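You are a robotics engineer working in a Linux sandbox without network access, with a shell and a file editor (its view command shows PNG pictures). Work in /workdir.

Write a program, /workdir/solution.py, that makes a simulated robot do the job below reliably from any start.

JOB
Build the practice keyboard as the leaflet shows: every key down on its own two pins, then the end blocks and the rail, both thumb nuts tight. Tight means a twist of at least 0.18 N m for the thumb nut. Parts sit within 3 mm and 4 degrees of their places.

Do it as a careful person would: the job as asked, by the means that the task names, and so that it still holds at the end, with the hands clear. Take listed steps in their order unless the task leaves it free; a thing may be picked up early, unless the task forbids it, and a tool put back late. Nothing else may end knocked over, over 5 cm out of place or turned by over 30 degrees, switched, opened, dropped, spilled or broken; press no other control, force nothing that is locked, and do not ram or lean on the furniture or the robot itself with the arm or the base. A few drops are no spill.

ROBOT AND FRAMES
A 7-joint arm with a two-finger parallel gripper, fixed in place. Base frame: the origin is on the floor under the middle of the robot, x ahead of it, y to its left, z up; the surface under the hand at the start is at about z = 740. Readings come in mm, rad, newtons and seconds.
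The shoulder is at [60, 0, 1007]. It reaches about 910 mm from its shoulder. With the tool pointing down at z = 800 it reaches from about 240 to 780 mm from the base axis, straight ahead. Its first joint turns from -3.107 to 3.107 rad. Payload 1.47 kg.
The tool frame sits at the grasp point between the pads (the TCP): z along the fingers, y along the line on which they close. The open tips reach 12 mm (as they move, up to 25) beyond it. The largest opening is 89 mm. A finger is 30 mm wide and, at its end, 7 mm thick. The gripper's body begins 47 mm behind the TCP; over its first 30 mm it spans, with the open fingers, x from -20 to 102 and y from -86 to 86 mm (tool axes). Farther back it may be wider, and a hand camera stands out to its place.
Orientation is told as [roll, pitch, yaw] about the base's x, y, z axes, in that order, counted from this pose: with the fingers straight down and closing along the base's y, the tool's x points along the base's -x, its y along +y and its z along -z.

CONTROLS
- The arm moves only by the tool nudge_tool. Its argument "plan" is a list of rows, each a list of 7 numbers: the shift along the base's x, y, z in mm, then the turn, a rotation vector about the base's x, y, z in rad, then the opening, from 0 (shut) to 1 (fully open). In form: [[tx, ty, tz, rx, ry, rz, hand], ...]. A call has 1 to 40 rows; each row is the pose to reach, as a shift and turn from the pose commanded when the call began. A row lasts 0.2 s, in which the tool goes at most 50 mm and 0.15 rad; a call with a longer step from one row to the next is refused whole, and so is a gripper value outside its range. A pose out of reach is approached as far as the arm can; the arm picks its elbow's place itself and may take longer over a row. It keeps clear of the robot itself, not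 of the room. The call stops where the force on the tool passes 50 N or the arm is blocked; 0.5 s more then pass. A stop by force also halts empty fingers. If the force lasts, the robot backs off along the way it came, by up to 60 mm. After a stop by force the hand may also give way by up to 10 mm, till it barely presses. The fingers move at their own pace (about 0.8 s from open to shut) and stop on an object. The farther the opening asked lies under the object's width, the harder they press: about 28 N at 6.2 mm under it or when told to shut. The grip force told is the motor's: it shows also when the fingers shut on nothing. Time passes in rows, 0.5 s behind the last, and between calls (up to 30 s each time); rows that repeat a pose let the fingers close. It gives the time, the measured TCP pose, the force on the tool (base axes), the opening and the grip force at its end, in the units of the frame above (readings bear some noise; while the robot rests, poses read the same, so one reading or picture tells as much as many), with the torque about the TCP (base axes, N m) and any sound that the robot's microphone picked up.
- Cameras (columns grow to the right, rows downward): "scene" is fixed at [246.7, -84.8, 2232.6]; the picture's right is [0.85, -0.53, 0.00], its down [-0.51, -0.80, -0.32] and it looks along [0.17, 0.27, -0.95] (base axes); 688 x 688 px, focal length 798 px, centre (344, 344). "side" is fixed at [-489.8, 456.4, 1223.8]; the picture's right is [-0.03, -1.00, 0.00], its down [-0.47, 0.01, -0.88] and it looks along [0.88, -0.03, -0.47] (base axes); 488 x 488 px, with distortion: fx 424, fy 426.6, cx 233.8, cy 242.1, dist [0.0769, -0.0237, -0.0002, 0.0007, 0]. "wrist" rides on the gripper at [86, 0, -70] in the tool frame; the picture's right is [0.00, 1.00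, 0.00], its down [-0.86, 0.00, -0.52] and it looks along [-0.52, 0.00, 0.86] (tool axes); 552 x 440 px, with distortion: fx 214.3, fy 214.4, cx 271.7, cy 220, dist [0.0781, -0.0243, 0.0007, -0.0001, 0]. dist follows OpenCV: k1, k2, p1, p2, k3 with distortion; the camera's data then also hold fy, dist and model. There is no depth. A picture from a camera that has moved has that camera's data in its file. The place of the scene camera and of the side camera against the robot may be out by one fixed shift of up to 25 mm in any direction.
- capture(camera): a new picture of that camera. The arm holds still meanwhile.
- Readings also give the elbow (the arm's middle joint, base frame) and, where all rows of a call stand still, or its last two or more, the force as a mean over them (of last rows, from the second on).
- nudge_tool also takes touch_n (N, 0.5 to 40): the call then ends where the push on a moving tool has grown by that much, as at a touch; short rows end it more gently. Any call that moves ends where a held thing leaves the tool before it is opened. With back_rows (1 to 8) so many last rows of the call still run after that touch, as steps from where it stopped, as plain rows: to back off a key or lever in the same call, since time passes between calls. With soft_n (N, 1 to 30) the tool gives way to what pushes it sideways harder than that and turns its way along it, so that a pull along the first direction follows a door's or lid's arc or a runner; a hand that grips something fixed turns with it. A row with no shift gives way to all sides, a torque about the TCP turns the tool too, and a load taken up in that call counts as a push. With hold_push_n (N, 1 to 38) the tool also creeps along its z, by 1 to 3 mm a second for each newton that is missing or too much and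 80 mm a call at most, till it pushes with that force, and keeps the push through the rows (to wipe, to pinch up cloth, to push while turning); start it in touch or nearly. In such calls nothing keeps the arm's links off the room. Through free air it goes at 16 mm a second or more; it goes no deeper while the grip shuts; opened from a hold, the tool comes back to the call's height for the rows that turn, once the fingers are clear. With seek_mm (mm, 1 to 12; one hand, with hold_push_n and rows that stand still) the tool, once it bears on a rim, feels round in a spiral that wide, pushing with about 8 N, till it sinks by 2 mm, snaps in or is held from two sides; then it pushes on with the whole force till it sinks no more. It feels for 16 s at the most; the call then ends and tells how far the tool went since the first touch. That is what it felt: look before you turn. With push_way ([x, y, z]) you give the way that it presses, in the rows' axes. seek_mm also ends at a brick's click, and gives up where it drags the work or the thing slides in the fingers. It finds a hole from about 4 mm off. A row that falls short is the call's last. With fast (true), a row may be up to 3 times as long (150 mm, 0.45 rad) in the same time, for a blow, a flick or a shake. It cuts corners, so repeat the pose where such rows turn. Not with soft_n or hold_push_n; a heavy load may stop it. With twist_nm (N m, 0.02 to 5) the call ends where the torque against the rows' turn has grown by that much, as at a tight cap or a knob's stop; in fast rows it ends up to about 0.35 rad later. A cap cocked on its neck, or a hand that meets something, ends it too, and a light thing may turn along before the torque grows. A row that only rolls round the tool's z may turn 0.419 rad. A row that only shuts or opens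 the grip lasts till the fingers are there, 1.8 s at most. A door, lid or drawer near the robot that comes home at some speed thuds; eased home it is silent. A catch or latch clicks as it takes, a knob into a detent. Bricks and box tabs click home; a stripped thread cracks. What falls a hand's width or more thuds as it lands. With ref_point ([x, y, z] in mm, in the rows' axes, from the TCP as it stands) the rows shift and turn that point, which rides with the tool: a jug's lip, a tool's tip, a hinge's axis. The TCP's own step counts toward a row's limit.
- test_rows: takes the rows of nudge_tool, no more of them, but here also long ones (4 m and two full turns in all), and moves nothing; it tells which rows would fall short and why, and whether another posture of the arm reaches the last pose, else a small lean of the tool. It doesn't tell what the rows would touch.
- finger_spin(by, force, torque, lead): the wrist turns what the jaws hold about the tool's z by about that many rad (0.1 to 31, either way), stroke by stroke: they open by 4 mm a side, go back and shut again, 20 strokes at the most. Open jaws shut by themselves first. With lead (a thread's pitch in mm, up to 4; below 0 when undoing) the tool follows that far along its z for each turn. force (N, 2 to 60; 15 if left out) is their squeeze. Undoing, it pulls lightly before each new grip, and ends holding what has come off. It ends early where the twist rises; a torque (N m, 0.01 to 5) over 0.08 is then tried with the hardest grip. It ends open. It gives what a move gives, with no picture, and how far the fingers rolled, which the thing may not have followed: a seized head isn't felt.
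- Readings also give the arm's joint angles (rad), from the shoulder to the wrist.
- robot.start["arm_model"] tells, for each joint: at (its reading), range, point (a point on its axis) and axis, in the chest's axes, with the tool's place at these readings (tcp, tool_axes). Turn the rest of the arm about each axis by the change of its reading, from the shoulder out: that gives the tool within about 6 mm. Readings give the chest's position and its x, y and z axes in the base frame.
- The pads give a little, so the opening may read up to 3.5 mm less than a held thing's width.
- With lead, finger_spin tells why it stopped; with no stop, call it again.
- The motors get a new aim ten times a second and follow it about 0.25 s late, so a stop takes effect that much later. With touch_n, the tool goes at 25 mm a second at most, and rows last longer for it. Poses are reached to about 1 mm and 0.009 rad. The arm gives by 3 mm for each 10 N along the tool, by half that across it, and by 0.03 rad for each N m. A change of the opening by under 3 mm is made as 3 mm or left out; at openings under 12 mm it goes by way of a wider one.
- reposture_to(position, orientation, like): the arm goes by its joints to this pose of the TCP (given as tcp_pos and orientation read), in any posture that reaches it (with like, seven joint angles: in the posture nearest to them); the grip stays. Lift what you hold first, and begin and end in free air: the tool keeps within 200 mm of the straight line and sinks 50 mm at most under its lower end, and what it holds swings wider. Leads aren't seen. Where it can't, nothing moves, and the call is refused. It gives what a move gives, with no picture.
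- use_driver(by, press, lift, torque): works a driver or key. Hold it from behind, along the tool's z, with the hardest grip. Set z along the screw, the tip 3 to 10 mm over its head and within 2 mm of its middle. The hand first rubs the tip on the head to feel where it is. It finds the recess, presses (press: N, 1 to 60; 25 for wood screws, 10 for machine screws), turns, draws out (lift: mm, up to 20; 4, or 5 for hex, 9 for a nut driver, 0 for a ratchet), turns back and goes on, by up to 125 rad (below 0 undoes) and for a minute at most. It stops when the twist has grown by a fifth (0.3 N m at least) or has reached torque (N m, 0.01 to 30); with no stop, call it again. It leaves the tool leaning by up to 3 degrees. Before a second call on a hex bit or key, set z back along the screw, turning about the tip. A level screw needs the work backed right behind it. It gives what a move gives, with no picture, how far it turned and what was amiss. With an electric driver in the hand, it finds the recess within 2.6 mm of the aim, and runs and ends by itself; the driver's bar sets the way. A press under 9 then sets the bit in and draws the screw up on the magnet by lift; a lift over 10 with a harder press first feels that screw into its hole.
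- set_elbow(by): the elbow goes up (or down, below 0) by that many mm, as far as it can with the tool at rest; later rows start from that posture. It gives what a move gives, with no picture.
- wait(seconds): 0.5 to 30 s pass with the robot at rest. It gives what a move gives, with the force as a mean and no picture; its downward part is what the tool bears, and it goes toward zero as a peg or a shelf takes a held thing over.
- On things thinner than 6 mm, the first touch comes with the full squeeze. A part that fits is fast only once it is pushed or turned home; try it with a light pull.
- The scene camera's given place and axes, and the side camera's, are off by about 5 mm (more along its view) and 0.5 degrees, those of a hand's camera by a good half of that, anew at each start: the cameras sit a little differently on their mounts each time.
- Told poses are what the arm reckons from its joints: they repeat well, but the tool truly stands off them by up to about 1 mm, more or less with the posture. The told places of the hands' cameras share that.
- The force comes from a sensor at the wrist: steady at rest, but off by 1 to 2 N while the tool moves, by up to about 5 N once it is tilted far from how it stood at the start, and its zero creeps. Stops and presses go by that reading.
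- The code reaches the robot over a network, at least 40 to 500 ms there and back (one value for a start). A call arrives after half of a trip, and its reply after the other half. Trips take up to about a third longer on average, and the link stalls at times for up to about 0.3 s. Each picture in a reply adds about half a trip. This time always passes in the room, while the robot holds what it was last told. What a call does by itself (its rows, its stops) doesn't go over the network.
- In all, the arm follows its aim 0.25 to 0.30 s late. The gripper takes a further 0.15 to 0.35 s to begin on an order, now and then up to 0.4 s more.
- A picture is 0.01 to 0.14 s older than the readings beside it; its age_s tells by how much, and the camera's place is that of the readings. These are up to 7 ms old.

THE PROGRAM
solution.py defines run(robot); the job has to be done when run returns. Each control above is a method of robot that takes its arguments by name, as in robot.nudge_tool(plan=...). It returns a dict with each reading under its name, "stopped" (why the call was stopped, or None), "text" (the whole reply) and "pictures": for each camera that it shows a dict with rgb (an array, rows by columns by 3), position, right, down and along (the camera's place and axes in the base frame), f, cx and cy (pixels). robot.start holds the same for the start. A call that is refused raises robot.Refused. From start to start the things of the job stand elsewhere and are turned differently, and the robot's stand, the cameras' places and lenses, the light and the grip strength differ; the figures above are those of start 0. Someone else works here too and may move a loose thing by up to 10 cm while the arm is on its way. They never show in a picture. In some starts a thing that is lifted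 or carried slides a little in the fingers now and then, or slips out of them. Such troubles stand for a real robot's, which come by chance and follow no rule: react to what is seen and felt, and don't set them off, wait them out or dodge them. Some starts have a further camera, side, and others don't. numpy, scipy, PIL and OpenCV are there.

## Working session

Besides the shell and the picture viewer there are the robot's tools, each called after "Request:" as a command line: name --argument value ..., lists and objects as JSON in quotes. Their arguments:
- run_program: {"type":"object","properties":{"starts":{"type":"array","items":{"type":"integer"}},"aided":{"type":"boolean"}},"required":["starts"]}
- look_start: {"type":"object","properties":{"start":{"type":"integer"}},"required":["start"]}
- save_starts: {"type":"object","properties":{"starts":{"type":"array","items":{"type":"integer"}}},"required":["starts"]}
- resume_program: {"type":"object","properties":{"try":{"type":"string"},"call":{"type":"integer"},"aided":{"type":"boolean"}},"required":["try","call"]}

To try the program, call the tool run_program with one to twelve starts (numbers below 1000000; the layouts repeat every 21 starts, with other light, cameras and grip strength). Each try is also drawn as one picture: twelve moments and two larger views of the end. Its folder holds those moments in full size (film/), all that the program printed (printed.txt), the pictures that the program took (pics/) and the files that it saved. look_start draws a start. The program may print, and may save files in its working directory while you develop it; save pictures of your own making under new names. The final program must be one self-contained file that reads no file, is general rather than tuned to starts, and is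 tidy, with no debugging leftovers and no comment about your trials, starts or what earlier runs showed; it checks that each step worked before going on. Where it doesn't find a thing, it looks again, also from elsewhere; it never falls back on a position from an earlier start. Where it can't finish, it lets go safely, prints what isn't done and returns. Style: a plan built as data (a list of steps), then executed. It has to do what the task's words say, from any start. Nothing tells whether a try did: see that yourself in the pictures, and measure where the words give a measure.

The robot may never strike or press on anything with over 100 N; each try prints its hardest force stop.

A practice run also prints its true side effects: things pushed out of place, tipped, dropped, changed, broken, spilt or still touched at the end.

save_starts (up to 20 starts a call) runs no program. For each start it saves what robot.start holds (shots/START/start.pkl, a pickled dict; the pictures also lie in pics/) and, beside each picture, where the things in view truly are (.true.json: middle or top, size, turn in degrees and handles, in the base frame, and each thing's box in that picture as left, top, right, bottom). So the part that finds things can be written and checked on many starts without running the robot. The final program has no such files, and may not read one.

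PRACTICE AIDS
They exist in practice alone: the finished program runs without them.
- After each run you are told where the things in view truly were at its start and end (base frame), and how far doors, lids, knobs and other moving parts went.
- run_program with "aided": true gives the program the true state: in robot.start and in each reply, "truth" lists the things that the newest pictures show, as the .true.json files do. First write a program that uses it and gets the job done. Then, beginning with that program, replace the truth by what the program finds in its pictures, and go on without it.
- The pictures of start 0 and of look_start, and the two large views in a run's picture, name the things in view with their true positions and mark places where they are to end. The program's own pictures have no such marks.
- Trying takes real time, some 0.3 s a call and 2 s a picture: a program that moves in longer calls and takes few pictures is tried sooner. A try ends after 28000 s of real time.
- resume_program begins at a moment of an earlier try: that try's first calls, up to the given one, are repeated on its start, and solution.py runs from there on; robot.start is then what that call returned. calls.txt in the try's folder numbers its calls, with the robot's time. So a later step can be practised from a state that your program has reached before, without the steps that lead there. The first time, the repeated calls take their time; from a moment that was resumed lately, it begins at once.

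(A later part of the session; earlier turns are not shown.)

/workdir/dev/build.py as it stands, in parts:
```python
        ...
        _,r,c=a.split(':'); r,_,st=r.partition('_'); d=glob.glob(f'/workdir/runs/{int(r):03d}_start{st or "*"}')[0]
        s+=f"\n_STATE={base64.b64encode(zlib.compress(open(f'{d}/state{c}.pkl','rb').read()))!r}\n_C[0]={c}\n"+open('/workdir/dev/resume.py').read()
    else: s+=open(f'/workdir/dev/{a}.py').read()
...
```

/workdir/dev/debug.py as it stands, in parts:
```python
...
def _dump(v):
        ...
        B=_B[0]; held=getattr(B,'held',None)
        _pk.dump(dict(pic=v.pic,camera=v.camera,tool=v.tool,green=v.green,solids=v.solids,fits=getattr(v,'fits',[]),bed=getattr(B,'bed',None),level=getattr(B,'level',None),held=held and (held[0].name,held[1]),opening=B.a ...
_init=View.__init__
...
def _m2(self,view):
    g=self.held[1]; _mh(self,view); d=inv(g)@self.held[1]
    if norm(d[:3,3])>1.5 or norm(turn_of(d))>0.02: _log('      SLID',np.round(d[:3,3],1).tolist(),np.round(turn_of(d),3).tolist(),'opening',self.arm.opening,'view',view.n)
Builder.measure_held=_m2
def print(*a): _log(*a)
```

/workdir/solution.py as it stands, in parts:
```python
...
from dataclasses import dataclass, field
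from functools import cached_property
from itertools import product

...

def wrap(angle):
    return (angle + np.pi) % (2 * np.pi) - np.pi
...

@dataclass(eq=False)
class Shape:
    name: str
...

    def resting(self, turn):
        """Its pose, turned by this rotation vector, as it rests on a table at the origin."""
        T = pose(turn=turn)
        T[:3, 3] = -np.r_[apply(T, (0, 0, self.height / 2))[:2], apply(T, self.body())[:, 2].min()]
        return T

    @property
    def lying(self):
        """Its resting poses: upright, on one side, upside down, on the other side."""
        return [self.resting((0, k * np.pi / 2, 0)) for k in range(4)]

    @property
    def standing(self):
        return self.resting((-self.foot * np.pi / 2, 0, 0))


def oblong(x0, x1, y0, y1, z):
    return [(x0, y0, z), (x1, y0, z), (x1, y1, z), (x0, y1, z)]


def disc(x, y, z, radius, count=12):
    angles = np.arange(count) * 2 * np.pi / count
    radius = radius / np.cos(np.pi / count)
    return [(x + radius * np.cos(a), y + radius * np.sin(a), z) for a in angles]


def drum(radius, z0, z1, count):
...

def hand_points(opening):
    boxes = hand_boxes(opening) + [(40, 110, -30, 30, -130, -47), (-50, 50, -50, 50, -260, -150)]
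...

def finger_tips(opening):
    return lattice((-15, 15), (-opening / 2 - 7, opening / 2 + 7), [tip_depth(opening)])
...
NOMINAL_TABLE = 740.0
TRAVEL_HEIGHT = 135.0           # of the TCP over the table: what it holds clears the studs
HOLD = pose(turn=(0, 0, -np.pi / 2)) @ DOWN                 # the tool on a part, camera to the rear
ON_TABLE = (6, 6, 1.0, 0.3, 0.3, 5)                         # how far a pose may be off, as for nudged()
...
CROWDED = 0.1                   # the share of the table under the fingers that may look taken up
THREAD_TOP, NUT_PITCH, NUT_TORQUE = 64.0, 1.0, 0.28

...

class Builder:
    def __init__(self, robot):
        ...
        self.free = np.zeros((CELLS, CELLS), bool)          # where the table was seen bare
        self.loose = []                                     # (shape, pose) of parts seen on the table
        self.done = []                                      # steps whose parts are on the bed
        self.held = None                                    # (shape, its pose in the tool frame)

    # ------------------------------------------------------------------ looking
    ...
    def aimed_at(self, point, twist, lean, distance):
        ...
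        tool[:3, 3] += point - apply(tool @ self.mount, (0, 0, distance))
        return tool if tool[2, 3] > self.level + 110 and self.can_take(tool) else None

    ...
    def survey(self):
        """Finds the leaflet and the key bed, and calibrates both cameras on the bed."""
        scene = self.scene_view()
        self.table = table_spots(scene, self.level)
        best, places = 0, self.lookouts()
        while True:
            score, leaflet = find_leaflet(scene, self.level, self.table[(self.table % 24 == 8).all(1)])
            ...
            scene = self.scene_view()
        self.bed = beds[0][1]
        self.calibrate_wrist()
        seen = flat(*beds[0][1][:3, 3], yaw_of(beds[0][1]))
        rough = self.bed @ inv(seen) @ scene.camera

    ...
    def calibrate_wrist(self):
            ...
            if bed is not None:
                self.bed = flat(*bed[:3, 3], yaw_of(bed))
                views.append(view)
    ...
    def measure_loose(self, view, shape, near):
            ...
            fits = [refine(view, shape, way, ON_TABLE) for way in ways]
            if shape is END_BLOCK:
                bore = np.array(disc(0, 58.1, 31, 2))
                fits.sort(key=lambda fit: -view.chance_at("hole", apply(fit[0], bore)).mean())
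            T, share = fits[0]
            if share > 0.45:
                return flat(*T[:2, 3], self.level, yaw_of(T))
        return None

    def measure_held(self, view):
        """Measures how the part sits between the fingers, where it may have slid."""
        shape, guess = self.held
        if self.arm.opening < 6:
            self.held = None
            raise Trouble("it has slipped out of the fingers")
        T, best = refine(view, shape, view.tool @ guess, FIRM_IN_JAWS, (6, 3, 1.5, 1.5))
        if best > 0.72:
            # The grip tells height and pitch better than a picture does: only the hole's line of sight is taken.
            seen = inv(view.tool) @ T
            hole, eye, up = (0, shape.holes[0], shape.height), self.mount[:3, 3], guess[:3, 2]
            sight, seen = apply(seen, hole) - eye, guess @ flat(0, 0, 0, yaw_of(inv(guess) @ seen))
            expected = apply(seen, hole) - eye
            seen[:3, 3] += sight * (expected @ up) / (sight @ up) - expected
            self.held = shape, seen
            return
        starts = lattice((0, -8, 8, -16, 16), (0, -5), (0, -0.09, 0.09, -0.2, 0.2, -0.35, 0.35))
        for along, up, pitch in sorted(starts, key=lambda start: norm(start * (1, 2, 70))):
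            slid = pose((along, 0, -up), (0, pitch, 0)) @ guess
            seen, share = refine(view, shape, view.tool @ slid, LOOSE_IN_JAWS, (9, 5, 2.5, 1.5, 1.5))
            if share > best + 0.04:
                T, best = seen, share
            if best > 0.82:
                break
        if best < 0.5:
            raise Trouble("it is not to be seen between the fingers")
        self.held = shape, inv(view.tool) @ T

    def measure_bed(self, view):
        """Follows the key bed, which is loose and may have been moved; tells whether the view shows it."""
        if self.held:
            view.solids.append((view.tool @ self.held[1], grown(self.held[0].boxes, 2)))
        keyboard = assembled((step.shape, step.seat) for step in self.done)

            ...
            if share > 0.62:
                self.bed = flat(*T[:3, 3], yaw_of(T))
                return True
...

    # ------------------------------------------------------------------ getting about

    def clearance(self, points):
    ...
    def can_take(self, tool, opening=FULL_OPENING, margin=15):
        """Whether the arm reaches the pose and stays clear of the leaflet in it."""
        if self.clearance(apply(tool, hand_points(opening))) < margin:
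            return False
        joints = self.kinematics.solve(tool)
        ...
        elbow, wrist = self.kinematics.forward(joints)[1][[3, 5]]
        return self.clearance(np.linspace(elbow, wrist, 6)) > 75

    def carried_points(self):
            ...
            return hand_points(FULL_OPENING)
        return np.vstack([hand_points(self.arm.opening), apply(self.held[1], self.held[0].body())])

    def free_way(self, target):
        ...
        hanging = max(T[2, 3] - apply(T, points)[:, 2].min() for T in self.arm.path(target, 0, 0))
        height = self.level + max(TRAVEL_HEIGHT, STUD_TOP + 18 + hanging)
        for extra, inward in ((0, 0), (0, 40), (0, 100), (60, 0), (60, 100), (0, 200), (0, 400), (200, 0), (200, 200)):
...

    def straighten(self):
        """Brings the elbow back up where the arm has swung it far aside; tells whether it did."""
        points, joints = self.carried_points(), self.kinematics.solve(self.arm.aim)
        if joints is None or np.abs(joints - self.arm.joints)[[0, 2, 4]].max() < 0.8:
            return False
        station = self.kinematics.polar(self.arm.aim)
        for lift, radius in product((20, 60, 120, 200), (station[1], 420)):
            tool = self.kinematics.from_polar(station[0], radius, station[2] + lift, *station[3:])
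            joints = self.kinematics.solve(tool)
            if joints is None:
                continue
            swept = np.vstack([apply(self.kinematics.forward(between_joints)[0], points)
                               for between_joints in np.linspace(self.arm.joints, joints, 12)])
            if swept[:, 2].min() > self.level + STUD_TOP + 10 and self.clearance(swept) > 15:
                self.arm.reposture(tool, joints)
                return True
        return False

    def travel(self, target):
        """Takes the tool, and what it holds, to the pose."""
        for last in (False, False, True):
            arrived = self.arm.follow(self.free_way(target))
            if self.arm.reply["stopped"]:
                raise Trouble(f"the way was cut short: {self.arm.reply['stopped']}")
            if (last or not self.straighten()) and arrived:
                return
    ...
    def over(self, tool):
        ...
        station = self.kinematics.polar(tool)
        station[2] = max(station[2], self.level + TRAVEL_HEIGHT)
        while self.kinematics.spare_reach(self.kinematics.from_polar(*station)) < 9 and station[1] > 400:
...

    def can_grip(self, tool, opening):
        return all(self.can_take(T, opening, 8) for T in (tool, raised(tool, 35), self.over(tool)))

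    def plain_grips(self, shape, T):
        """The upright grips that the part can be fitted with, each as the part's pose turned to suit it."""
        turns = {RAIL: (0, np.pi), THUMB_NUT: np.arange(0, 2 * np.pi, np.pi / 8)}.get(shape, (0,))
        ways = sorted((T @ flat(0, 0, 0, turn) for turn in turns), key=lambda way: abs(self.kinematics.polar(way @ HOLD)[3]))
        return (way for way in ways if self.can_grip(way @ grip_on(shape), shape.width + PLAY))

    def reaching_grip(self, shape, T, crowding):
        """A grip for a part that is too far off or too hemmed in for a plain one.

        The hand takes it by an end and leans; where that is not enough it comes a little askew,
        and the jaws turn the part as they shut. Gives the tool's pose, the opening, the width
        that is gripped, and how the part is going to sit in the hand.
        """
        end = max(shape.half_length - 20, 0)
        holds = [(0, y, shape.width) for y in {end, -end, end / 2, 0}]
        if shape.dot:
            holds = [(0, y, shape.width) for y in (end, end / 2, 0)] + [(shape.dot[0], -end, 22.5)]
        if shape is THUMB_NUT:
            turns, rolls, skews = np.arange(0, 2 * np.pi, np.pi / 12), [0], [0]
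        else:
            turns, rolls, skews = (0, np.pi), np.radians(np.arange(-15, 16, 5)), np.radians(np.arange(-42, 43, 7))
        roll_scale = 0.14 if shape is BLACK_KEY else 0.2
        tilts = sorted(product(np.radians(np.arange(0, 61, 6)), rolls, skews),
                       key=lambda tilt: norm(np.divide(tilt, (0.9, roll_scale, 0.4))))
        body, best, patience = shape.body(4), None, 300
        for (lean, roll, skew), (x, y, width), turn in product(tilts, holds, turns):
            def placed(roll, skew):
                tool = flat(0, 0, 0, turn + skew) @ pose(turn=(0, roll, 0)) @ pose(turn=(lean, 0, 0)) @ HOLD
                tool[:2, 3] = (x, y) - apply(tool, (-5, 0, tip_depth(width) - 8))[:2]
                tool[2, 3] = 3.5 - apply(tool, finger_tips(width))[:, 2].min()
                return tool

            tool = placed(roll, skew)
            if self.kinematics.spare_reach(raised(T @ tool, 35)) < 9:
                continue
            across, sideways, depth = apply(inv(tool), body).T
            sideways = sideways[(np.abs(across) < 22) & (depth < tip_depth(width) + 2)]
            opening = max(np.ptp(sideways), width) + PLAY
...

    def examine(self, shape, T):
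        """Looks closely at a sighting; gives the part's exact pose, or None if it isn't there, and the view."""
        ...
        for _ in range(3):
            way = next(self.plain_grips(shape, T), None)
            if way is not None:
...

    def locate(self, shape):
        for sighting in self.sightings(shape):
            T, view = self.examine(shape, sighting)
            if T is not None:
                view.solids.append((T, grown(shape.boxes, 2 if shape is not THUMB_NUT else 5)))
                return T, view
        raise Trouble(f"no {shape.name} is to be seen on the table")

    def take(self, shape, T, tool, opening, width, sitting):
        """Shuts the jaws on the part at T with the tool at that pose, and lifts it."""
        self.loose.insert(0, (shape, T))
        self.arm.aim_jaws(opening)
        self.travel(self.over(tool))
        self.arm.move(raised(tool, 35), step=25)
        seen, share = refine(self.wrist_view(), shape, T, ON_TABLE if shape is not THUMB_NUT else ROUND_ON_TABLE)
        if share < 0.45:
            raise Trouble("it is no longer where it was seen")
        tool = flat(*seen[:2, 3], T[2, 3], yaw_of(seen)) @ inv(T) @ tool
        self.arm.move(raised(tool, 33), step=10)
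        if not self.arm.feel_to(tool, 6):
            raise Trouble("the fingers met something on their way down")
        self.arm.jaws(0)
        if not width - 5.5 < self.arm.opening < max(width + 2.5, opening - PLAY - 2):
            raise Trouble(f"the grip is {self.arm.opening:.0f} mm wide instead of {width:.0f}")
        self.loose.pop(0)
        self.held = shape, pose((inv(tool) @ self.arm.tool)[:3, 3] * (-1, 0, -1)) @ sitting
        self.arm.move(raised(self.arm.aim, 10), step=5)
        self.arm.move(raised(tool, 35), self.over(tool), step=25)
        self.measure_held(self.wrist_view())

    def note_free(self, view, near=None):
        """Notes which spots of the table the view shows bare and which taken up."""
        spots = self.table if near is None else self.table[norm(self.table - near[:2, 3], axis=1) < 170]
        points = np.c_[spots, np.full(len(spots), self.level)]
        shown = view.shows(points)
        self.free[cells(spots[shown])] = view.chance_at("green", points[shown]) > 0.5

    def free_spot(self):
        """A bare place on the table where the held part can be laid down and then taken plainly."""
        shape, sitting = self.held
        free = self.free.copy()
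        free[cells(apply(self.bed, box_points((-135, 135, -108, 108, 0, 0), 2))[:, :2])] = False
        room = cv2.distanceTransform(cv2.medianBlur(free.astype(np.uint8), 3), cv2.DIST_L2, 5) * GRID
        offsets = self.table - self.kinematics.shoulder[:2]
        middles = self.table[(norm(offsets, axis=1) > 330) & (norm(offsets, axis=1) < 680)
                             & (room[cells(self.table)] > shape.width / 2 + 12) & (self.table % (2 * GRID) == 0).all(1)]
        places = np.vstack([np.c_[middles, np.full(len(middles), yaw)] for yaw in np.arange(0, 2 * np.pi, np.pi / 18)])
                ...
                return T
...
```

```bash
cd /workdir && cat > /tmp/e.py <<'E'
import sys; sys.path.insert(0,'/workdir/dev')
from ed import F
g=F(1)
g.sub('    def resting(self, turn):','def oblong','''    def resting(self, turn):
        """Its pose, turned by this rotation vector, as it comes to rest on a table at the origin."""
        middle = pose((0, 0, -self.height / 2))
        T = max((pose(turn=(pitch, 0, 0)) @ pose(turn=turn) @ middle for pitch in np.linspace(-0.08, 0.08, 65)),
                key=lambda T: apply(T, self.body())[:, 2].min())
        return raised(T, -apply(T, self.body())[:, 2].min())

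    @cached_property
    def lying(self):
        """Its resting poses: upright, on one side, upside down, on the other side."""
        return [UPRIGHT] + [self.resting((0, k * np.pi / 2, 0)) for k in (1, 2, 3)]

    @cached_property
    def standing(self):
        return self.resting((-self.foot * np.pi / 2, 0, 0))

    def ways(self, T):
        """The poses in which it looks and fits just as it does at T."""
        if self is THUMB_NUT:
            return [T @ flat(0, 0, 0, turn) for turn in np.arange(0, 2 * np.pi, np.pi / 12)]
        if self is RAIL:
            return [T @ flat(0, 0, 0, turn) @ face for turn in (0, np.pi) for face in self.lying[::2]]
        return [T]


''')
g.rep('''@dataclass(eq=False)
class Shape:''','''UPRIGHT = np.eye(4)


@dataclass(eq=False)
class Shape:''')
g.rep('from functools import cached_property','from functools import cache, cached_property')
g.rep('''def wrap(angle):''','''def levelled(T, z):
    return flat(*T[:2, 3], z, yaw_of(T))


def wrap(angle):''')
g.rep('''    def resting(self, turn):''','''    def distance(self, A, B):
        """How far its points are apart, at the most, between two poses."""
        return norm(apply(A, self.body()) - apply(B, self.body()), axis=1).max()

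    def resting(self, turn):''')

a=F(3)
a.sub('def hand_points(opening):','def finger_tips','''@cache
def hand_points(opening, fine=False):
    boxes = hand_boxes(opening) + [(40, 110, -30, 30, -130, -47), (-50, 50, -50, 50, -260, -150)]
    return np.vstack([box_points(box, (box[3] - box[2]) ** 0.6 if fine else 45) for box in boxes])


''')

b=F(4)
b.rep('''TRAVEL_HEIGHT = 135.0           # of the TCP over the table: what it holds clears the studs
''','''HEADROOM = 63.0                 # of the travelling TCP over the studs: what it holds clears them
''')
b.sub('''@dataclass(eq=False)
class Step:''','class Builder','''def end_grip(shape, rest, slack=0.0):
    """The tool's pose in the frame of a part that lies like this, leaning towards its foot; and the width.

    A quarter turn about the line on which the jaws close stands the part on that foot.
    """
    lean, y, beyond = (np.radians(62), 0, 1) if shape is THUMB_NUT else (np.pi / 4, -shape.foot * shape.half_length / 2, 0)
    body = apply(rest, shape.body(2))
    section = body[np.abs(body[:, 1] - y) < 10]
    left, right = section[:, 0].min(), section[:, 0].max()
    bottom = section[(section[:, 0] < left + 1) | (section[:, 0] > right - 1), 2].min()
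    tool = flat(0, 0, 0, np.pi * (shape.foot < 0)) @ pose(turn=(lean + slack, 0, 0)) @ HOLD
    corner = (left + right) / 2, y + shape.foot * beyond, max(bottom + 1, 3)
    tool[:3, 3] = corner - apply(tool, (-15, 0, tip_depth(right - left)))
    return inv(rest) @ tool, right - left


@dataclass(eq=False)
class Grip:
    shape: Shape
    part: np.ndarray            # where the part is before it is taken
    tool: np.ndarray            # where the tool is as the jaws shut
    opening: float              # of the jaws as they come down
    width: float                # of the jaws once they have shut
    sitting: np.ndarray         # the part's pose in the tool frame once it is held
    rest: np.ndarray            # the resting pose that it can be put down in


@dataclass(eq=False)
class Step:
    name: str
    shape: Shape
    seat: np.ndarray            # the part's pose on the key bed
    pin_top: float              # the highest thing that it goes on to
    release: float              # how low its underside has to be before it is let go
    under_fingers: float        # the highest thing that the finger tips come down over


''')
b.rep('''        self.loose = []                                     # (shape, pose) of parts seen on the table
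''','''        self.relief = np.zeros((CELLS, CELLS))              # how high the things on the table stand
        self.loose = []                                     # (shape, pose) of parts seen upright on the table
        self.astray = None                                  # (shape, last known pose) of a part that may lie anyhow
''')
b.rep('''        self.held = None                                    # (shape, its pose in the tool frame)
''','''        self.held = None                                    # the Grip of what is in the hand

    @property
    def skyline(self):
        """The height of the tallest thing on the table but the leaflet."""
        tops = [self.level + STUD_TOP]
        if self.astray:
            tops.append(apply(self.astray[1], self.astray[0].body())[:, 2].max())
        return max(tops)

    def surfaces(self, with_loose):
        """Points on the table and on what is known to stand on it, and their colours."""
        sheet = lattice(np.arange(-LEAFLET_HALF, LEAFLET_HALF, 3), np.arange(0, 1, 0.01))[:, [0, 1, 1]]
        pins = (PINS[:, None] + lattice((-2, 0, 2), (-2, 0, 2), (0, -4, -8))).reshape(-1, 3)
        things = [(np.c_[self.table, np.full(len(self.table), self.level)], "green"), (apply(self.bed, pins), "any")]
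        for shape, T in [(KEY_BED, self.bed)] + [(step.shape, self.bed @ step.seat) for step in self.done]:
            things.append((apply(T, shape.skin[0]), shape.skin[2]))
        if with_loose:
            things += [(apply(T, shape.skin[0]), "any") for shape, T in self.loose]
            if self.leaflet is not None:
                things.append((apply(self.leaflet, sheet * (1, LEAFLET_RUN, LEAFLET_RISE)), "any"))
        return (np.vstack([points for points, _ in things]),
                np.concatenate([np.broadcast_to(np.array(colours, object), len(points)) for points, colours in things]))

    def map_relief(self, with_loose):
        points, _ = self.surfaces(with_loose)
        self.relief[:] = 0
        np.maximum.at(self.relief, cells(points[:, :2]), points[:, 2])
''')
b.rep("return tool if tool[2, 3] > self.level + 110 and self.can_take(tool) else None","return tool if tool[2, 3] > self.skyline + 38 and self.can_take(tool) else None")
b.rep('''        scene = self.scene_view()
        self.table = table_spots(scene, self.level)
        best, places = 0, self.lookouts()
''','''        scene = self.scene_view()
        self.table = table_spots(scene, self.level)
        best, places = 0, self.lookouts()
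''')
b.rep("seen = flat(*beds[0][1][:3, 3], yaw_of(beds[0][1]))\n        rough = self.bed @ inv(seen) @ scene.camera","rough = self.bed @ inv(beds[0][1]) @ scene.camera")
b.sub('''            if shape is END_BLOCK:
                bore''','    def measure_bed','''            if shape is END_BLOCK:
                bore = np.array(disc(0, 58.1, 31, 2))
                fits = [fit for fit in fits if view.chance_at("hole", apply(fit[0], bore)).mean() > 0.25] or [(T, 0)]
                fits.sort(key=lambda fit: -view.chance_at("hole", apply(fit[0], bore)).mean())
            T, share = fits[0]
            if share > 0.45:
                return levelled(T, self.level)
        return None

    def measure_held(self, view):
        """Measures how the part sits between the fingers, where it may have slid; tells whether the view shows it."""
        shape, guess = self.held.shape, self.held.sitting
        edges = in_sight(view, shape, view.tool @ guess).sum()
        T, firm = refine(view, shape, view.tool @ guess, FIRM_IN_JAWS, (6, 3, 1.5, 1.5))
        best = max(firm + 0.12, 0.5)
        starts = lattice((0, -8, 8, -16, 16), (0, -5, -10), (0, -0.09, 0.09, -0.2, 0.2, -0.35, 0.35))
        for along, up, pitch in sorted(starts, key=lambda start: norm(start * (1, 0.8, 70))):
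            if firm > 0.72 or best > max(0.8, firm + 0.12):
                break
            slid = pose((along, 0, -up), (0, pitch, 0)) @ guess
            seen, share = refine(view, shape, view.tool @ slid, LOOSE_IN_JAWS, (9, 5, 2.5, 1.5, 1.5))
            share *= min(in_sight(view, shape, seen).sum() / max(edges, 1), 1)
            if share > best:
                self.held.sitting, best = inv(view.tool) @ seen, share + 0.03
        if self.held.sitting is guess and firm > 0.55:
            # The grip tells height and pitch better than a picture does: only the hole's line of sight is taken.
            seen = inv(view.tool) @ T
            hole, eye, up = (0, shape.holes[0], shape.height), self.mount[:3, 3], guess[:3, 2]
            sight, seen = apply(seen, hole) - eye, guess @ flat(0, 0, 0, yaw_of(inv(guess) @ seen))
            expected = apply(seen, hole) - eye
            seen[:3, 3] += sight * (expected @ up) / (sight @ up) - expected
            self.held.sitting = seen
        return self.held.sitting is not guess

''')
b.rep("view.solids.append((view.tool @ self.held[1], grown(self.held[0].boxes, 2)))","view.solids.append((view.tool @ self.held.sitting, grown(self.held.shape.boxes, 2)))")
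b.rep("self.bed = flat(*T[:3, 3], yaw_of(T))","self.bed = levelled(T, T[2, 3])")
b.rep("self.bed = flat(*bed[:3, 3], yaw_of(bed))","self.bed = levelled(bed, bed[2, 3])")
b.rep('''    # ------------------------------------------------------------------ getting about
''','''    def look_around(self, point):
        """Wrist views of the point from up to four sides."""
        views, eyes = [], []
        for distance, lean in product((230, 290, 360), (-0.15, -0.4, 0.1, 0.4, 0.9)):
            for twist in (0.8, 2.3, -0.8, -2.3, 0, 1.55, -1.55):
                tool = self.aimed_at(point, twist, lean, distance) if len(eyes) < 4 else None
                if tool is not None:
                    eye = apply(tool, self.mount[:3, 3]) - point
                    if all(norm(eye / norm(eye) - other) > 0.55 for _, other, _ in eyes):
                        eyes.append((twist, eye / norm(eye), tool))
        self.arm.aim_jaws(FULL_OPENING)
        for _, _, tool in sorted(eyes, key=lambda eye: eye[0] * np.sign(-self.arm.joints[6])):
            self.travel(tool)
            views.append(self.wrist_view())
        return views

    def suspects(self, shape):
        """Places where the scene camera shows something of this shape's colours that is not accounted for."""
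        for _ in self.lookouts():
            clues = Clues(self.scene_view(), *self.surfaces(True))
            strength = np.zeros((CELLS, CELLS), np.float32)
            strength[cells(self.table)] = clues.for_any_of(shape, np.c_[self.table, np.full(len(self.table), self.level + 10)])
            strength = cv2.GaussianBlur(np.maximum(strength, 0), (0, 0), shape.half_length / GRID / 3)[cells(self.table)]
            for _ in range(2):
                spot = self.table[strength.argmax()]
                strength[norm(self.table - spot, axis=1) < 150] = 0
                yield flat(*spot, self.level)

    def find_astray(self):
        """The pose of the part that has gone astray, however it lies, and a view of it."""
        shape, last = self.astray
        for near in chain([last], islice(self.suspects(shape), 6)):
            for _ in range(3):
                views = self.look_around(np.r_[near[:2, 3], self.level + 15])
                if len(views) < 2:
                    break
                any(self.measure_bed(view) for view in views if apart(near, self.bed) < 300)
                known = self.surfaces(True)
                score, T = find_anyhow([Clues(view, *known) for view in views], shape, near, self.level)
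                if score < FOUND:
                    break
                if apart(T, near) < 70:
                    self.astray = shape, T
                    return T, max(views, key=lambda view: -view.camera[2, 2])
                near = T
        raise Trouble(f"the {shape.name} is nowhere to be seen")

    # ------------------------------------------------------------------ getting about
''')
g.rep('from itertools import product','from itertools import chain, islice, product')
b.rep('''THREAD_TOP, NUT''','''FOUND = 0.3                     # the least support for a part that lies anyhow
THREAD_TOP, NUT''')
b.rep('''        if self.clearance(apply(tool, hand_points(opening))) < margin:
''','''        if self.clearance(apply(tool, hand_points(round(opening)))) < margin:
''')
b.rep('''        return self.clearance(np.linspace(elbow, wrist, 6)) > 75
''','''        return self.clearance(np.linspace(elbow, wrist, 6)) > 75 and wrist[2] > self.level + 130
''')
b.rep("return np.vstack([hand_points(self.arm.opening), apply(self.held[1], self.held[0].body())])","return np.vstack([hand_points(round(self.arm.opening)), apply(self.held.sitting, self.held.shape.body())])")
b.rep("height = self.level + max(TRAVEL_HEIGHT, STUD_TOP + 18 + hanging)","height = self.skyline + max(HEADROOM, 18 + hanging)")
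b.sub('    def straighten(self):','    def travel','''    def straighten(self):
        """Brings the elbow back up where the arm has swung it far aside; tells whether it did."""
        bearing, radius, height, twist, *lean = self.kinematics.polar(self.arm.aim)
        points, twist = self.carried_points(), np.clip(twist, -2.8, 2.8)
        joints = self.kinematics.solve(self.kinematics.from_polar(bearing, radius, height, twist, *lean))
        if joints is None or np.abs(joints - self.arm.joints)[[0, 2, 4]].max() < 0.8:
            return False
        for lift, reach in product((20, 60, 120, 200), (radius, 420)):
            tool = self.kinematics.from_polar(bearing, reach, height + lift, twist, *lean)
            joints = self.kinematics.solve(tool)
            if joints is None:
                continue
            swept = np.vstack([apply(self.kinematics.forward(between_joints)[0], points)
                               for between_joints in np.linspace(self.arm.joints, joints, 12)])
            if swept[:, 2].min() > self.skyline + 10 and self.clearance(swept) > 15:
                break
        else:
            tool = self.kinematics.from_polar(bearing, 430, self.level + LEAFLET_RISE + 110, twist)
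            joints = self.kinematics.solve(tool)
            if joints is None or not self.arm.follow(self.free_way(tool)):
                return False
        self.arm.reposture(tool, joints)
        return True

''')
b.rep("station[2] = max(station[2], self.level + TRAVEL_HEIGHT)","station[2] = max(station[2] + 45, self.skyline + HEADROOM)")
b.sub('    def can_grip(self','    def examine','''    def can_grip(self, tool, opening):
        """Whether the hand can come down to the pose without meeting the keyboard or the leaflet."""
        points = apply(tool, hand_points(round(opening), True))
        return ((points[:, 2] > self.relief[cells(points[:, :2])]).all()
                and all(self.can_take(T, opening, 8) for T in (tool, raised(tool, 35), self.over(tool))))

    def handy_grips(self, shape, T, rest=UPRIGHT):
        """The grips that bring a part that rests like this a step nearer to its seat.

        An upright part is taken as it is fitted; one that has toppled is taken so that it can be
        stood on its foot; one that stands is taken so that it can be laid down upright. The nut
        is turned by a little less, as the hand is so near the table, and tips the rest of the way.
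        """
        slack = np.radians(10) * (shape is THUMB_NUT)
        if rest is UPRIGHT:
            tool, width, play, goal, most_twist = grip_on(shape), shape.width, PLAY, UPRIGHT, np.pi
            sitting = inv(tool)
        elif rest is shape.standing:
            (tool, width), play, goal, most_twist = end_grip(shape, UPRIGHT, slack), 2 * PLAY, UPRIGHT, 2.6
            sitting = inv(end_grip(shape, UPRIGHT)[0])
        else:
            (tool, width), play, goal, most_twist = end_grip(shape, rest), PLAY, shape.standing, 2.6
            sitting = inv(end_grip(shape, rest, slack)[0])
        ways = [(abs(self.kinematics.polar(way @ tool)[3]), way) for way in shape.ways(T) if tilt_of(way @ inv(rest)) < 0.05]
        return (Grip(shape, way, way @ tool, width + play, width, sitting, goal)
                for twist, way in sorted(ways, key=lambda way: way[0])
                if twist <= most_twist and self.can_grip(way @ tool, width + play))

    def reaching_grip(self, shape, T, rest, crowding):
        """A grip just to move a part that is too far off, hemmed in, or on top of something.

        The hand takes it by an end and leans; where that is not enough it comes a little askew,
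        and the jaws turn the part as they shut.
        """
        place, body = T @ inv(rest), apply(rest, shape.body(4))
        end, holds = max(shape.half_length - 20, 0), []
        for y in sorted({0, end / 3, -end / 3, 2 * end / 3, end, -end}, key=abs):
            section = body[np.abs(body[:, 1] - y) < 15]
            (left, _, bottom), (right, _, top) = section.min(0), section.max(0)
            depths = np.linspace(bottom + 3.5, top - 6, 1 if place[2, 3] < self.level + 1 else 3)
            holds += [((left + right) / 2, y, z, right - left) for z in depths]
        holds.sort(key=lambda hold: round(hold[2] / 4))
        if shape is THUMB_NUT and abs(rest[2, 2]) > 0.9:
            turns, rolls, skews = np.arange(0, 2 * np.pi, np.pi / 12), [0], [0]
        else:
            turns, rolls, skews = (0, np.pi), np.radians(np.arange(-15, 16, 5)), np.radians(np.arange(-42, 43, 7))
        roll_scale = 0.14 if shape is BLACK_KEY else 0.2
        tilts = sorted(product(np.radians(np.arange(0, 61, 6)), rolls, skews),
                       key=lambda tilt: norm(np.divide(tilt, (0.9, roll_scale, 0.4))))
        best, least, patience = None, np.inf, 300
        for (lean, roll, skew), (x, y, z, width), turn in product(tilts, holds, turns):
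            def placed(roll, skew):
                tool = flat(0, 0, 0, turn + skew) @ pose(turn=(0, roll, 0)) @ pose(turn=(lean, 0, 0)) @ HOLD
                tool[:2, 3] = (x, y) - apply(tool, (-5, 0, tip_depth(width) - 8))[:2]
                tool[2, 3] = z - apply(tool, finger_tips(width))[:, 2].min()
                return tool

            tool = placed(roll, skew)
            if self.kinematics.spare_reach(raised(place @ tool, 35)) < 9:
                continue
            across, sideways, depth = apply(inv(tool), body).T
            sideways = sideways[(np.abs(across) < 22) & (depth < tip_depth(width) + 2)]
            opening = max(np.ptp(sideways), width) + PLAY
            if opening > FULL_OPENING:
                continue
            tool = place @ tool @ pose((0, (sideways.max() + sideways.min()) / 2, 0))
            tool = raised(tool, max(0, self.level + 3 - apply(tool, finger_tips(opening))[:, 2].min()))
            taken_up = crowding(tool, opening)
            if taken_up < least - 0.03 and self.can_grip(tool, opening):
                best, least = Grip(shape, T, tool, opening, width, inv(placed(0, 0)) @ rest, rest), taken_up
            patience -= best is not None
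            if least < CROWDED or not patience:
                break
        if best is None:
            raise Trouble("it lies out of reach")
        return best

''')
b.sub('''            way = next(self.plain_grips(shape, T), None)''','''            else:
                aims''','''            grip = next(self.handy_grips(shape, T), None)
            if grip:
                tool = self.over(grip.tool)
''')
b.sub('    def locate(self','    def note_free','''    def locate(self, shape):
        """The exact pose of an upright part of this shape, and a view of it."""
        first = None
        for sighting in self.sightings(shape):
            first = sighting if first is None else first
            T, view = self.examine(shape, sighting)
            if T is not None:
                return T, view
        self.astray = shape, self.bed if first is None else first
        raise Trouble(f"no {shape.name} is to be seen upright on the table")

    def take(self, grip):
        """Shuts the jaws on a part and lifts it."""
        shape, tool, loose = grip.shape, grip.tool, self.loose
        least, most = 6, grip.opening - 4
        self.arm.aim_jaws(grip.opening)
        if not self.astray:
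            self.loose = [(shape, grip.part)] + loose
        self.travel(self.over(tool))
        if not self.astray:
            self.arm.move(raised(tool, 35), step=25)
            seen, share = refine(self.wrist_view(), shape, grip.part, ROUND_ON_TABLE if shape is THUMB_NUT else ON_TABLE)
            if share < 0.45:
                raise Trouble("it is no longer where it was seen")
            tool = levelled(seen, self.level) @ inv(grip.part) @ tool
            self.arm.move(raised(tool, 33), step=10)
            least, most = grip.width - 5.5, max(grip.width + 2.5, grip.opening - PLAY - 2)
        if not self.arm.feel_to(tool, 6):
            raise Trouble("the fingers met something on their way down")
        self.arm.jaws(0)
        if not least < self.arm.opening < most:
            raise Trouble(f"the grip is {self.arm.opening:.0f} mm wide instead of {grip.width:.0f}")
        grip.sitting = pose((inv(tool) @ self.arm.tool)[:3, 3] * (-1, 0, -1)) @ grip.sitting
        if self.astray and not self.arm.feel_to(raised(self.arm.aim, 30), 8):
            raise Trouble("it does not come up freely")
        self.held, self.loose, self.astray = grip, loose, None
        self.arm.move(raised(self.arm.aim, 10), step=5)
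        self.arm.move(raised(tool, 42), self.over(tool), step=25)
        self.held_view()

    def held_view(self):
        """A wrist view in which the held part has been measured, if it is upright."""
        view = self.wrist_view()
        if self.arm.opening < 6:
            raise Trouble("it has slipped out of the fingers")
        view.measured = tilt_of(view.tool @ self.held.sitting) < 0.6 and self.measure_held(view)
        view.solids.append((view.tool @ self.held.sitting, grown(self.held.shape.boxes, 3)))
        return view

''')
b.rep('''        if self.held:
            view.solids.append((view.tool @ self.held.sitting, grown(self.held.shape.boxes, 2)))
''','')
b.sub('    def free_spot(self):','    # ------------------------------------------------------------------ fitting','''    def free_spot(self):
        """The held part's pose at a bare place of the table where it can be put down and then taken handily."""
        shape, sitting, rest = self.held.shape, self.held.sitting, self.held.rest
        half_width, half_length, _ = np.abs(apply(rest, shape.body())).max(0)
        wanted, farthest = (90, 590) if rest is shape.standing else (30, 680)
        free = self.free.copy()
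        free[cells(apply(self.bed, box_points((-135, 135, -108, 108, 0, 0), 2))[:, :2])] = False
        room = cv2.distanceTransform(cv2.medianBlur(free.astype(np.uint8), 3), cv2.DIST_L2, 5) * GRID - half_width
        radii = norm(self.table - self.kinematics.shoulder[:2], axis=1)
        middles = self.table[(radii > 330) & (radii < farthest) & (room[cells(self.table)] > 12)
                             & (self.table % (2 * GRID) == 0).all(1)]
        places = np.vstack([np.c_[middles, np.full(len(middles), yaw)] for yaw in np.arange(0, 2 * np.pi, np.pi / 18)])
        along = np.c_[-np.sin(places[:, 2]), np.cos(places[:, 2])]
        margin = np.min([room[cells(places[:, :2] + y * along)] for y in np.linspace(-1, 1, 13) * half_length], axis=0)
        bearing = np.arctan2(*(places[:, :2] - self.kinematics.shoulder[:2]).T[::-1])
        twist = wrap(np.pi + bearing - places[:, 2] - yaw_of(rest @ inv(sitting) @ DOWN))
        costs = (750 * np.maximum(1 - margin / wanted, 0) + 70 * np.abs(twist)
                 + 0.6 * norm(places[:, :2] - self.arm.tool[:2, 3], axis=1))
        order = np.argsort(costs)
        for index in np.r_[order[:1500:3], order[1500:40000:47]]:
            T = flat(*places[index, :2], self.level, places[index, 2]) @ rest
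            if (margin[index] > 12 and self.can_grip(T @ inv(sitting), self.held.width + PLAY)
                    and next(self.handy_grips(shape, T, rest), None)):
                return T
        raise Trouble("there is no free place to put it down")

    def put_down(self):
        """Puts the held part down on a bare place of the table; gives its pose there."""
        shape = self.held.shape
        scene = self.scene_view()
        scene.solids.append((self.arm.tool @ self.held.sitting, grown(shape.boxes, 8)))
        self.note_free(scene)
        spot = self.free_spot()
        for _ in range(8):
            self.travel(self.over(spot @ inv(self.held.sitting)))
            self.note_free(self.held_view(), spot)
            planned, spot = spot, self.free_spot()
            if apart(spot, planned) > 40:
                continue
            tool = spot @ inv(self.held.sitting)
            self.travel(self.over(tool))
            if self.arm.feel_to(raised(tool, 25), 4):
                self.arm.feel_to(raised(tool, -6), 4, 1.5)
            down = (self.arm.tool - tool)[2, 3] < 11
            if down:
                self.arm.jaws(self.arm.opening + PLAY)
                self.held, self.astray = None, (shape, spot)
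            self.arm.move(raised(self.arm.aim, 25), self.over(tool), step=15)
            if down:
                return spot
            self.free[cells(apply(spot, shape.body(2))[:, :2])] = False
            spot = self.free_spot()
        raise Trouble("it can't be put down")

    def best_grip(self, shape, T, rest, view):
        """A handy grip on a part on the table if there is one with room for the fingers, else a reaching one."""
        view.solids.append((T, grown(shape.boxes, 3)))
        crowding = self.crowding(view, T)
        for grip in self.handy_grips(shape, T, rest):
            if crowding(grip.tool, grip.opening) < CROWDED:
                return grip, True
        return self.reaching_grip(shape, T, rest, crowding), False

    def pick(self, shape):
        """Takes a part of this shape in the grip that it is fitted with."""
        for _ in range(3):
            self.map_relief(False)
            T, view = self.locate(shape)
            grip, handy = self.best_grip(shape, T, UPRIGHT, view)
            self.take(grip)
            if handy:
                return
            self.loose.insert(0, (shape, self.put_down()))
            self.astray = None
        raise Trouble("it can't be taken in the grip that it is fitted with")

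    def retrieve(self, step):
        """Sets the part that has gone astray upright on the table; or tells that it is in its seat after all."""
        shape = step.shape
        for _ in range(7):
            T, view = self.find_astray()
            if min(shape.distance(way, self.bed @ step.seat) for way in shape.ways(T)) < 4:
                self.astray = None
                return True
            self.map_relief(True)
            rests = [UPRIGHT, shape.standing, *shape.lying[1:]]
            _, rest, T = min(((tilt_of(way @ inv(rest)) + 0.04 * rank, rest, way) for rank, rest in enumerate(rests)
                              for way in shape.ways(T)), key=lambda option: option[0])
            on_table = levelled(T @ inv(rest), self.level) @ rest
            if shape.distance(T, on_table) > 6.5:
                grip = self.reaching_grip(shape, T, rest, lambda tool, opening: 0)
            elif rest is UPRIGHT:
                self.loose.insert(0, (shape, on_table))
                self.astray = None
                return False
            else:
                grip, _ = self.best_grip(shape, on_table, rest, view)
            self.take(grip)
            T = self.put_down()
            if grip.rest is shape.standing:
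                for grip in islice(self.handy_grips(shape, T, grip.rest), 1):
                    self.take(grip)
                    self.put_down()
        raise Trouble("it can't be set upright")

''')
b.sub('    def tool_for(self','    def tighten','''    def tool_for(self, step, height):
        """The tool's pose that has the held part over its seat with its underside at this height."""
        return self.bed @ raised(step.seat, height - step.seat[2, 3]) @ inv(self.held.sitting)

    def held_height(self):
        """How high over the bed the held part's underside is, at the higher of its holes."""
        holes = [(0, y, 0) for y in self.held.shape.holes]
        return apply(inv(self.bed) @ self.arm.tool @ self.held.sitting, holes)[:, 2].max()

    def hover(self, step, height):
        """Holds the part over its seat, and measures the part and the bed in one picture."""
        for _ in range(6):
            target = self.tool_for(step, height)
            if apart(target, self.arm.aim) > 8:
                self.travel(self.tool_for(step, STUD_TOP + 14))
                target = self.arm.aim
            elif not self.arm.feel_to(target, 6):
                raise Trouble("something is in its way over the key bed")
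            view = self.held_view()
            if not view.measured:
                raise Trouble("it is not to be seen between the fingers")
            if not self.measure_bed(view):
                self.find_bed()
            elif self.held_height() < height + 8 and apart(self.tool_for(step, height), target) < 8:
                return
        raise Trouble("the key bed does not stay where it is")

    def lower(self, step):
        """Lowers the held part on its pins as far as the fingers can go; where it meets a pin, it tries beside."""
        shape = step.shape
        step.seat = min((way for way in shape.ways(step.seat) if tilt_of(way) < 0.1),
                        key=lambda seat: abs(self.kinematics.polar(self.bed @ seat @ HOLD)[3]))
        hover = step.pin_top + 4
        holes = np.array([(0, y, 0) for y in shape.holes])
        for k in range(12):
            self.hover(step, hover)
            sitting = self.held.sitting
            if tilt_of(grip_on(shape) @ sitting) > 0.1:
                raise Trouble("it has turned in the fingers")
            radius = 0.6 * np.sqrt(k)
            aside = flat(radius * np.sin(2.4 * k), radius * np.cos(2.4 * k), 0, 0.002 * radius * (k % 3 - 1))
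            target = self.tool_for(step, hover) @ sitting @ aside @ inv(sitting)
            self.arm.settle(target, apply(sitting, holes), (0.4, 0.5)[:len(holes)])
            tips = apply(inv(sitting), finger_tips(self.arm.opening))[:, 2].min()
            lowest = max(step.release, step.under_fingers + 1.5 - tips)
            beyond = 6 * (shape is THUMB_NUT)
            unhindered = self.arm.feel_to(raised(self.arm.aim, lowest - beyond - self.held_height()), 4.5, 1.2)
            if self.held_height() < lowest + 2.5 and not (beyond and unhindered):
                self.held_view()
                if self.held_height() < lowest + 3.5:
                    return
            self.arm.move(raised(self.arm.aim, hover - apply(inv(self.bed) @ self.arm.tool, sitting[:3, 3])[2]), step=4)
            if beyond and unhindered:
                raise Trouble("it does not meet the thread")
        raise Trouble("it does not go on to its pins")

''')
b.rep("self.arm.rise_to(self.level + TRAVEL_HEIGHT)","self.arm.rise_to(self.skyline + HEADROOM)")
b.sub('    def fit(self, step):','def key_step','''    def fit(self, step):
        self.lower(step)
        tight = step.shape is not THUMB_NUT or self.tighten()
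        self.astray = step.shape, self.bed @ step.seat
        self.let_go()
        if not tight:
            raise Trouble("it does not get tight")
        if not self.in_place(step):
            raise Trouble("it is not seen and felt in its seat")
        self.astray = None

    def recover(self):
        """After a trouble: frees the hand and takes it up out of the way."""
        if self.held:
            self.arm.jaws(0)
            if self.arm.opening > 6:
                self.arm.rise_to(self.skyline + HEADROOM, 10)
                self.put_down()
                return
            shape, T = self.held.shape, self.arm.tool @ self.held.sitting
            self.held, self.astray = None, (shape, levelled(T, self.level))
        self.arm.jaws(min(self.arm.opening + PLAY, FULL_OPENING))
        self.arm.rise_to(self.skyline + HEADROOM, 15)

    def carry_out(self, step):
        """Does the step, with new tries after troubles; tells whether it is done."""
        for attempt in range(10):
            try:
                if attempt:
                    self.recover()
                if not (self.astray and self.retrieve(step)):
                    self.pick(step.shape)
                    self.fit(step)
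                self.done.append(step)
                return True
            except (Trouble, self.robot.Refused) as trouble:
                print(f"{step.name}: {trouble}")
        return False


''')
b.rep('''(-87.1, -58.75, -30.4, -16.95, 10.07, 36.93, 63.9, 82.25))''','WHITE_X)')
b.rep('''(-72.85, -44.65, -3.36, 23.5, 50.36))''','BLACK_X)')
b.rep('''        self.bed = beds[0][1]
''','''        self.bed = beds[0][1]
        self.straighten()
''')
E
python3 /tmp/e.py && python3 - <<'E'
import re
p='/workdir/dev/debug.py'; s=open(p).read()
s=s.replace("held=held and (held[0].name,held[1])","held=held and (held.shape.name,held.sitting)")
s=s.replace("g=self.held[1]; _mh(self,view); d=inv(g)@self.held[1]","g=self.held.sitting; r=_mh(self,view); d=inv(g)@self.held.sitting")
s=s.replace("'view',view.n)\nBuilder.measure_held","'view',view.n)\n    if not r: _log('      NOTE not measured',view.n)\n    return r\nBuilder.measure_held")
s+='''
_fa=find_anyhow
def find_anyhow(clues,shape,near,level):
    t=_time.time(); sc,T=_fa(clues,shape,near,level); B=_B[0]
    _pk.dump(dict(views=[c.view.n for c in clues],shape=shape.name,near=near,level=level,bed=B.bed,table=B.table,leaflet=B.leaflet,loose=[(s.name,P) for s,P in B.loose],done=[(d.shape.name,d.seat) for d in B.done],T=T,score=sc),open(f'f{clues[0].view.n:03d}.pkl','wb'))
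    _log('      NOTE found',clues[0].view.n,shape.name,round(sc,2),np.round(T[:3,3]-(0,0,level)).tolist(),'up',np.round(T[2,:3],2).tolist(),'yaw',round(float(np.degrees(np.arctan2(T[1,1],T[0,1])))),'s',round(_time.time()-t))
    return sc,T
Builder_take=Builder.take
def _tk(self,g):
    k=[i for i,r in enumerate([*g.shape.lying,g.shape.standing]) if r is g.rest]
    if self.astray: _log('      NOTE take for rest',k,np.round(self.kinematics.polar(g.tool),2).tolist(),round(g.width,1))
    Builder_take(self,g)
Builder.take=_tk
'''
open(p,'w').write(s)
E
grep -n "held\[" src/*.py; python3 dev/build.py debug && python3 -m pyflakes solution.py 2>/dev/null | head; python3 - <<'E'
import sys; sys.path.insert(0,'/workdir/dev')
from show import *
import truth
K=Kinematics(truth.start(16)); print(K.wrist_z,K.wrist_offset,K.stretch,len(hand_points(30,True)))
np.set_printoptions(precision=2,suppress=True)
for s in (WHITE_KEYS['C'],BLACK_KEY,END_BLOCK,RAIL,THUMB_NUT):
    sl=np.radians(10)*(s is THUMB_NUT)
    for k,r in enumerate(s.lying):
        g,w=end_grip(s,r); g2,_=end_grip(s,r,sl)
        print(s.name,k,'pitch',round(r[2,1],3),'w',round(w,1),'lie low',apply(r@g,hand_points(round(w+12)))[:,2].min().round(1),'stand low',apply(s.standing@g2,hand_points(round(w+12)))[:,2].min().round(1),'tcp',(s.standing@g2)[:3,3],'z',(s.standing@g2)[:3,2])
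for lean in (1.08,0.785,-0.785,-0.31):
  for tw in (0,1,1.57,2.5):
    row=[]
    for r in (350,450,550,650,750,850):
        T=K.from_polar(0.3,r,740+(30 if lean!=-0.785 else 130),tw,0,lean); q=K.solve(T)
        row.append(None if q is None else int(K.forward(q)[1][5][2]-740))
    print(lean,tw,row)
E
```

```text
-246.77207581800712 76.01245027277899 648.900559034462 5246
C 0 pitch 0.0 w 12.8 lie low 1.6 stand low 105.0 tcp [  0.   -21.24 149.53] z [-0.    0.71 -0.71]
C 1 pitch -0.07 w 20.0 lie low 2.5 stand low 95.9 tcp [-22.67   0.   148.11] z [ 0.75  0.   -0.66]
C 2 pitch 0.0 w 12.8 lie low 1.6 stand low 105.0 tcp [ -0.    21.24 149.53] z [ 0.   -0.71 -0.71]
C 3 pitch 0.0 w 20.0 lie low 1.9 stand low 105.0 tcp [ 24.88   0.   149.56] z [-0.71 -0.   -0.71]
black key 0 pitch 0.0 w 12.1 lie low 1.6 stand low 65.2 tcp [  0.   -21.23 109.77] z [-0.    0.71 -0.71]
black key 1 pitch 0.0 w 20.0 lie low 1.9 stand low 65.3 tcp [-25.23  -0.   109.81] z [ 0.71  0.   -0.71]
black key 2 pitch 0.0 w 12.1 lie low 10.8 stand low 65.2 tcp [ -0.    19.23 109.77] z [ 0.   -0.71 -0.71]
black key 3 pitch 0.0 w 20.0 lie low 1.9 stand low 65.3 tcp [ 25.23   0.   109.81] z [-0.71 -0.   -0.71]
end block 0 pitch 0.0 w 29.6 lie low 2.3 stand low 104.8 tcp [ -0.    15.57 149.35] z [ 0.   -0.71 -0.71]
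end block 1 pitch 0.0 w 31.0 lie low 2.3 stand low 104.8 tcp [-16.21  -0.   149.3 ] z [ 0.71 -0.   -0.71]
end block 2 pitch 0.0 w 29.6 lie low 2.3 stand low 104.8 tcp [ -0.   -15.57 149.35] z [ 0.    0.71 -0.71]
end block 3 pitch 0.0 w 31.0 lie low 2.3 stand low 104.8 tcp [ 16.21  -0.   149.3 ] z [-0.71  0.   -0.71]
rail 0 pitch 0.0 w 22.0 lie low 2.0 stand low 150.0 tcp [  0.   -25.26 194.55] z [-0.    0.71 -0.71]
rail 1 pitch 0.0 w 12.0 lie low 1.6 stand low 150.0 tcp [-20.23   0.   194.51] z [ 0.71  0.   -0.71]
rail 2 pitch 0.0 w 22.0 lie low 2.0 stand low 150.0 tcp [ -0.    25.26 194.55] z [ 0.   -0.71 -0.71]
rail 3 pitch 0.0 w 12.0 lie low 1.6 stand low 150.0 tcp [ 20.23   0.   194.51] z [-0.71 -0.   -0.71]
thumb nut 0 pitch 0.0 w 24.7 lie low 4.4 stand low 1.5 tcp [  0.   -20.16  30.39] z [-0.    0.31 -0.95]
thumb nut 1 pitch 0.0 w 14.4 lie low 1.7 stand low 0.9 tcp [-12.64  -0.    30.46] z [ 0.31  0.   -0.95]
thumb nut 2 pitch 0.0 w 24.7 lie low 2.0 stand low 1.5 tcp [-0.   17.76 30.39] z [ 0.   -0.31 -0.95]
thumb nut 3 pitch 0.0 w 14.4 lie low 1.7 stand low 0.9 tcp [12.64  0.   30.46] z [-0.31 -0.   -0.95]
1.08 0 [162, 79, 79, 79, 79, 79]
1.08 1 [211, 208, 203, 195, 180, None]
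1.08 1.57 [209, 205, 199, 187, None, None]
1.08 2.5 [211, 209, None, None, None, None]
0.785 0 [150, 150, 150, 150, 150, 150]
0.785 1 [252, 248, 241, 231, 216, None]
0.785 1.57 [252, 248, 243, 234, None, None]
0.785 2.5 [256, 255, 252, None, None, None]
-0.785 0 [358, 358, None, None, None, None]
-0.785 1 [352, 350, 346, None, None, None]
-0.785 1.57 [346, 343, 337, 330, None, None]
-0.785 2.5 [331, 333, 328, 317, 302, None]
-0.31 0 [288, 288, 288, None, None, None]
-0.31 1 [284, 283, 282, 280, None, None]
-0.31 1.57 [278, 276, 274, 271, None, None]
-0.31 2.5 [265, 260, 255, 252, 249, None]
```

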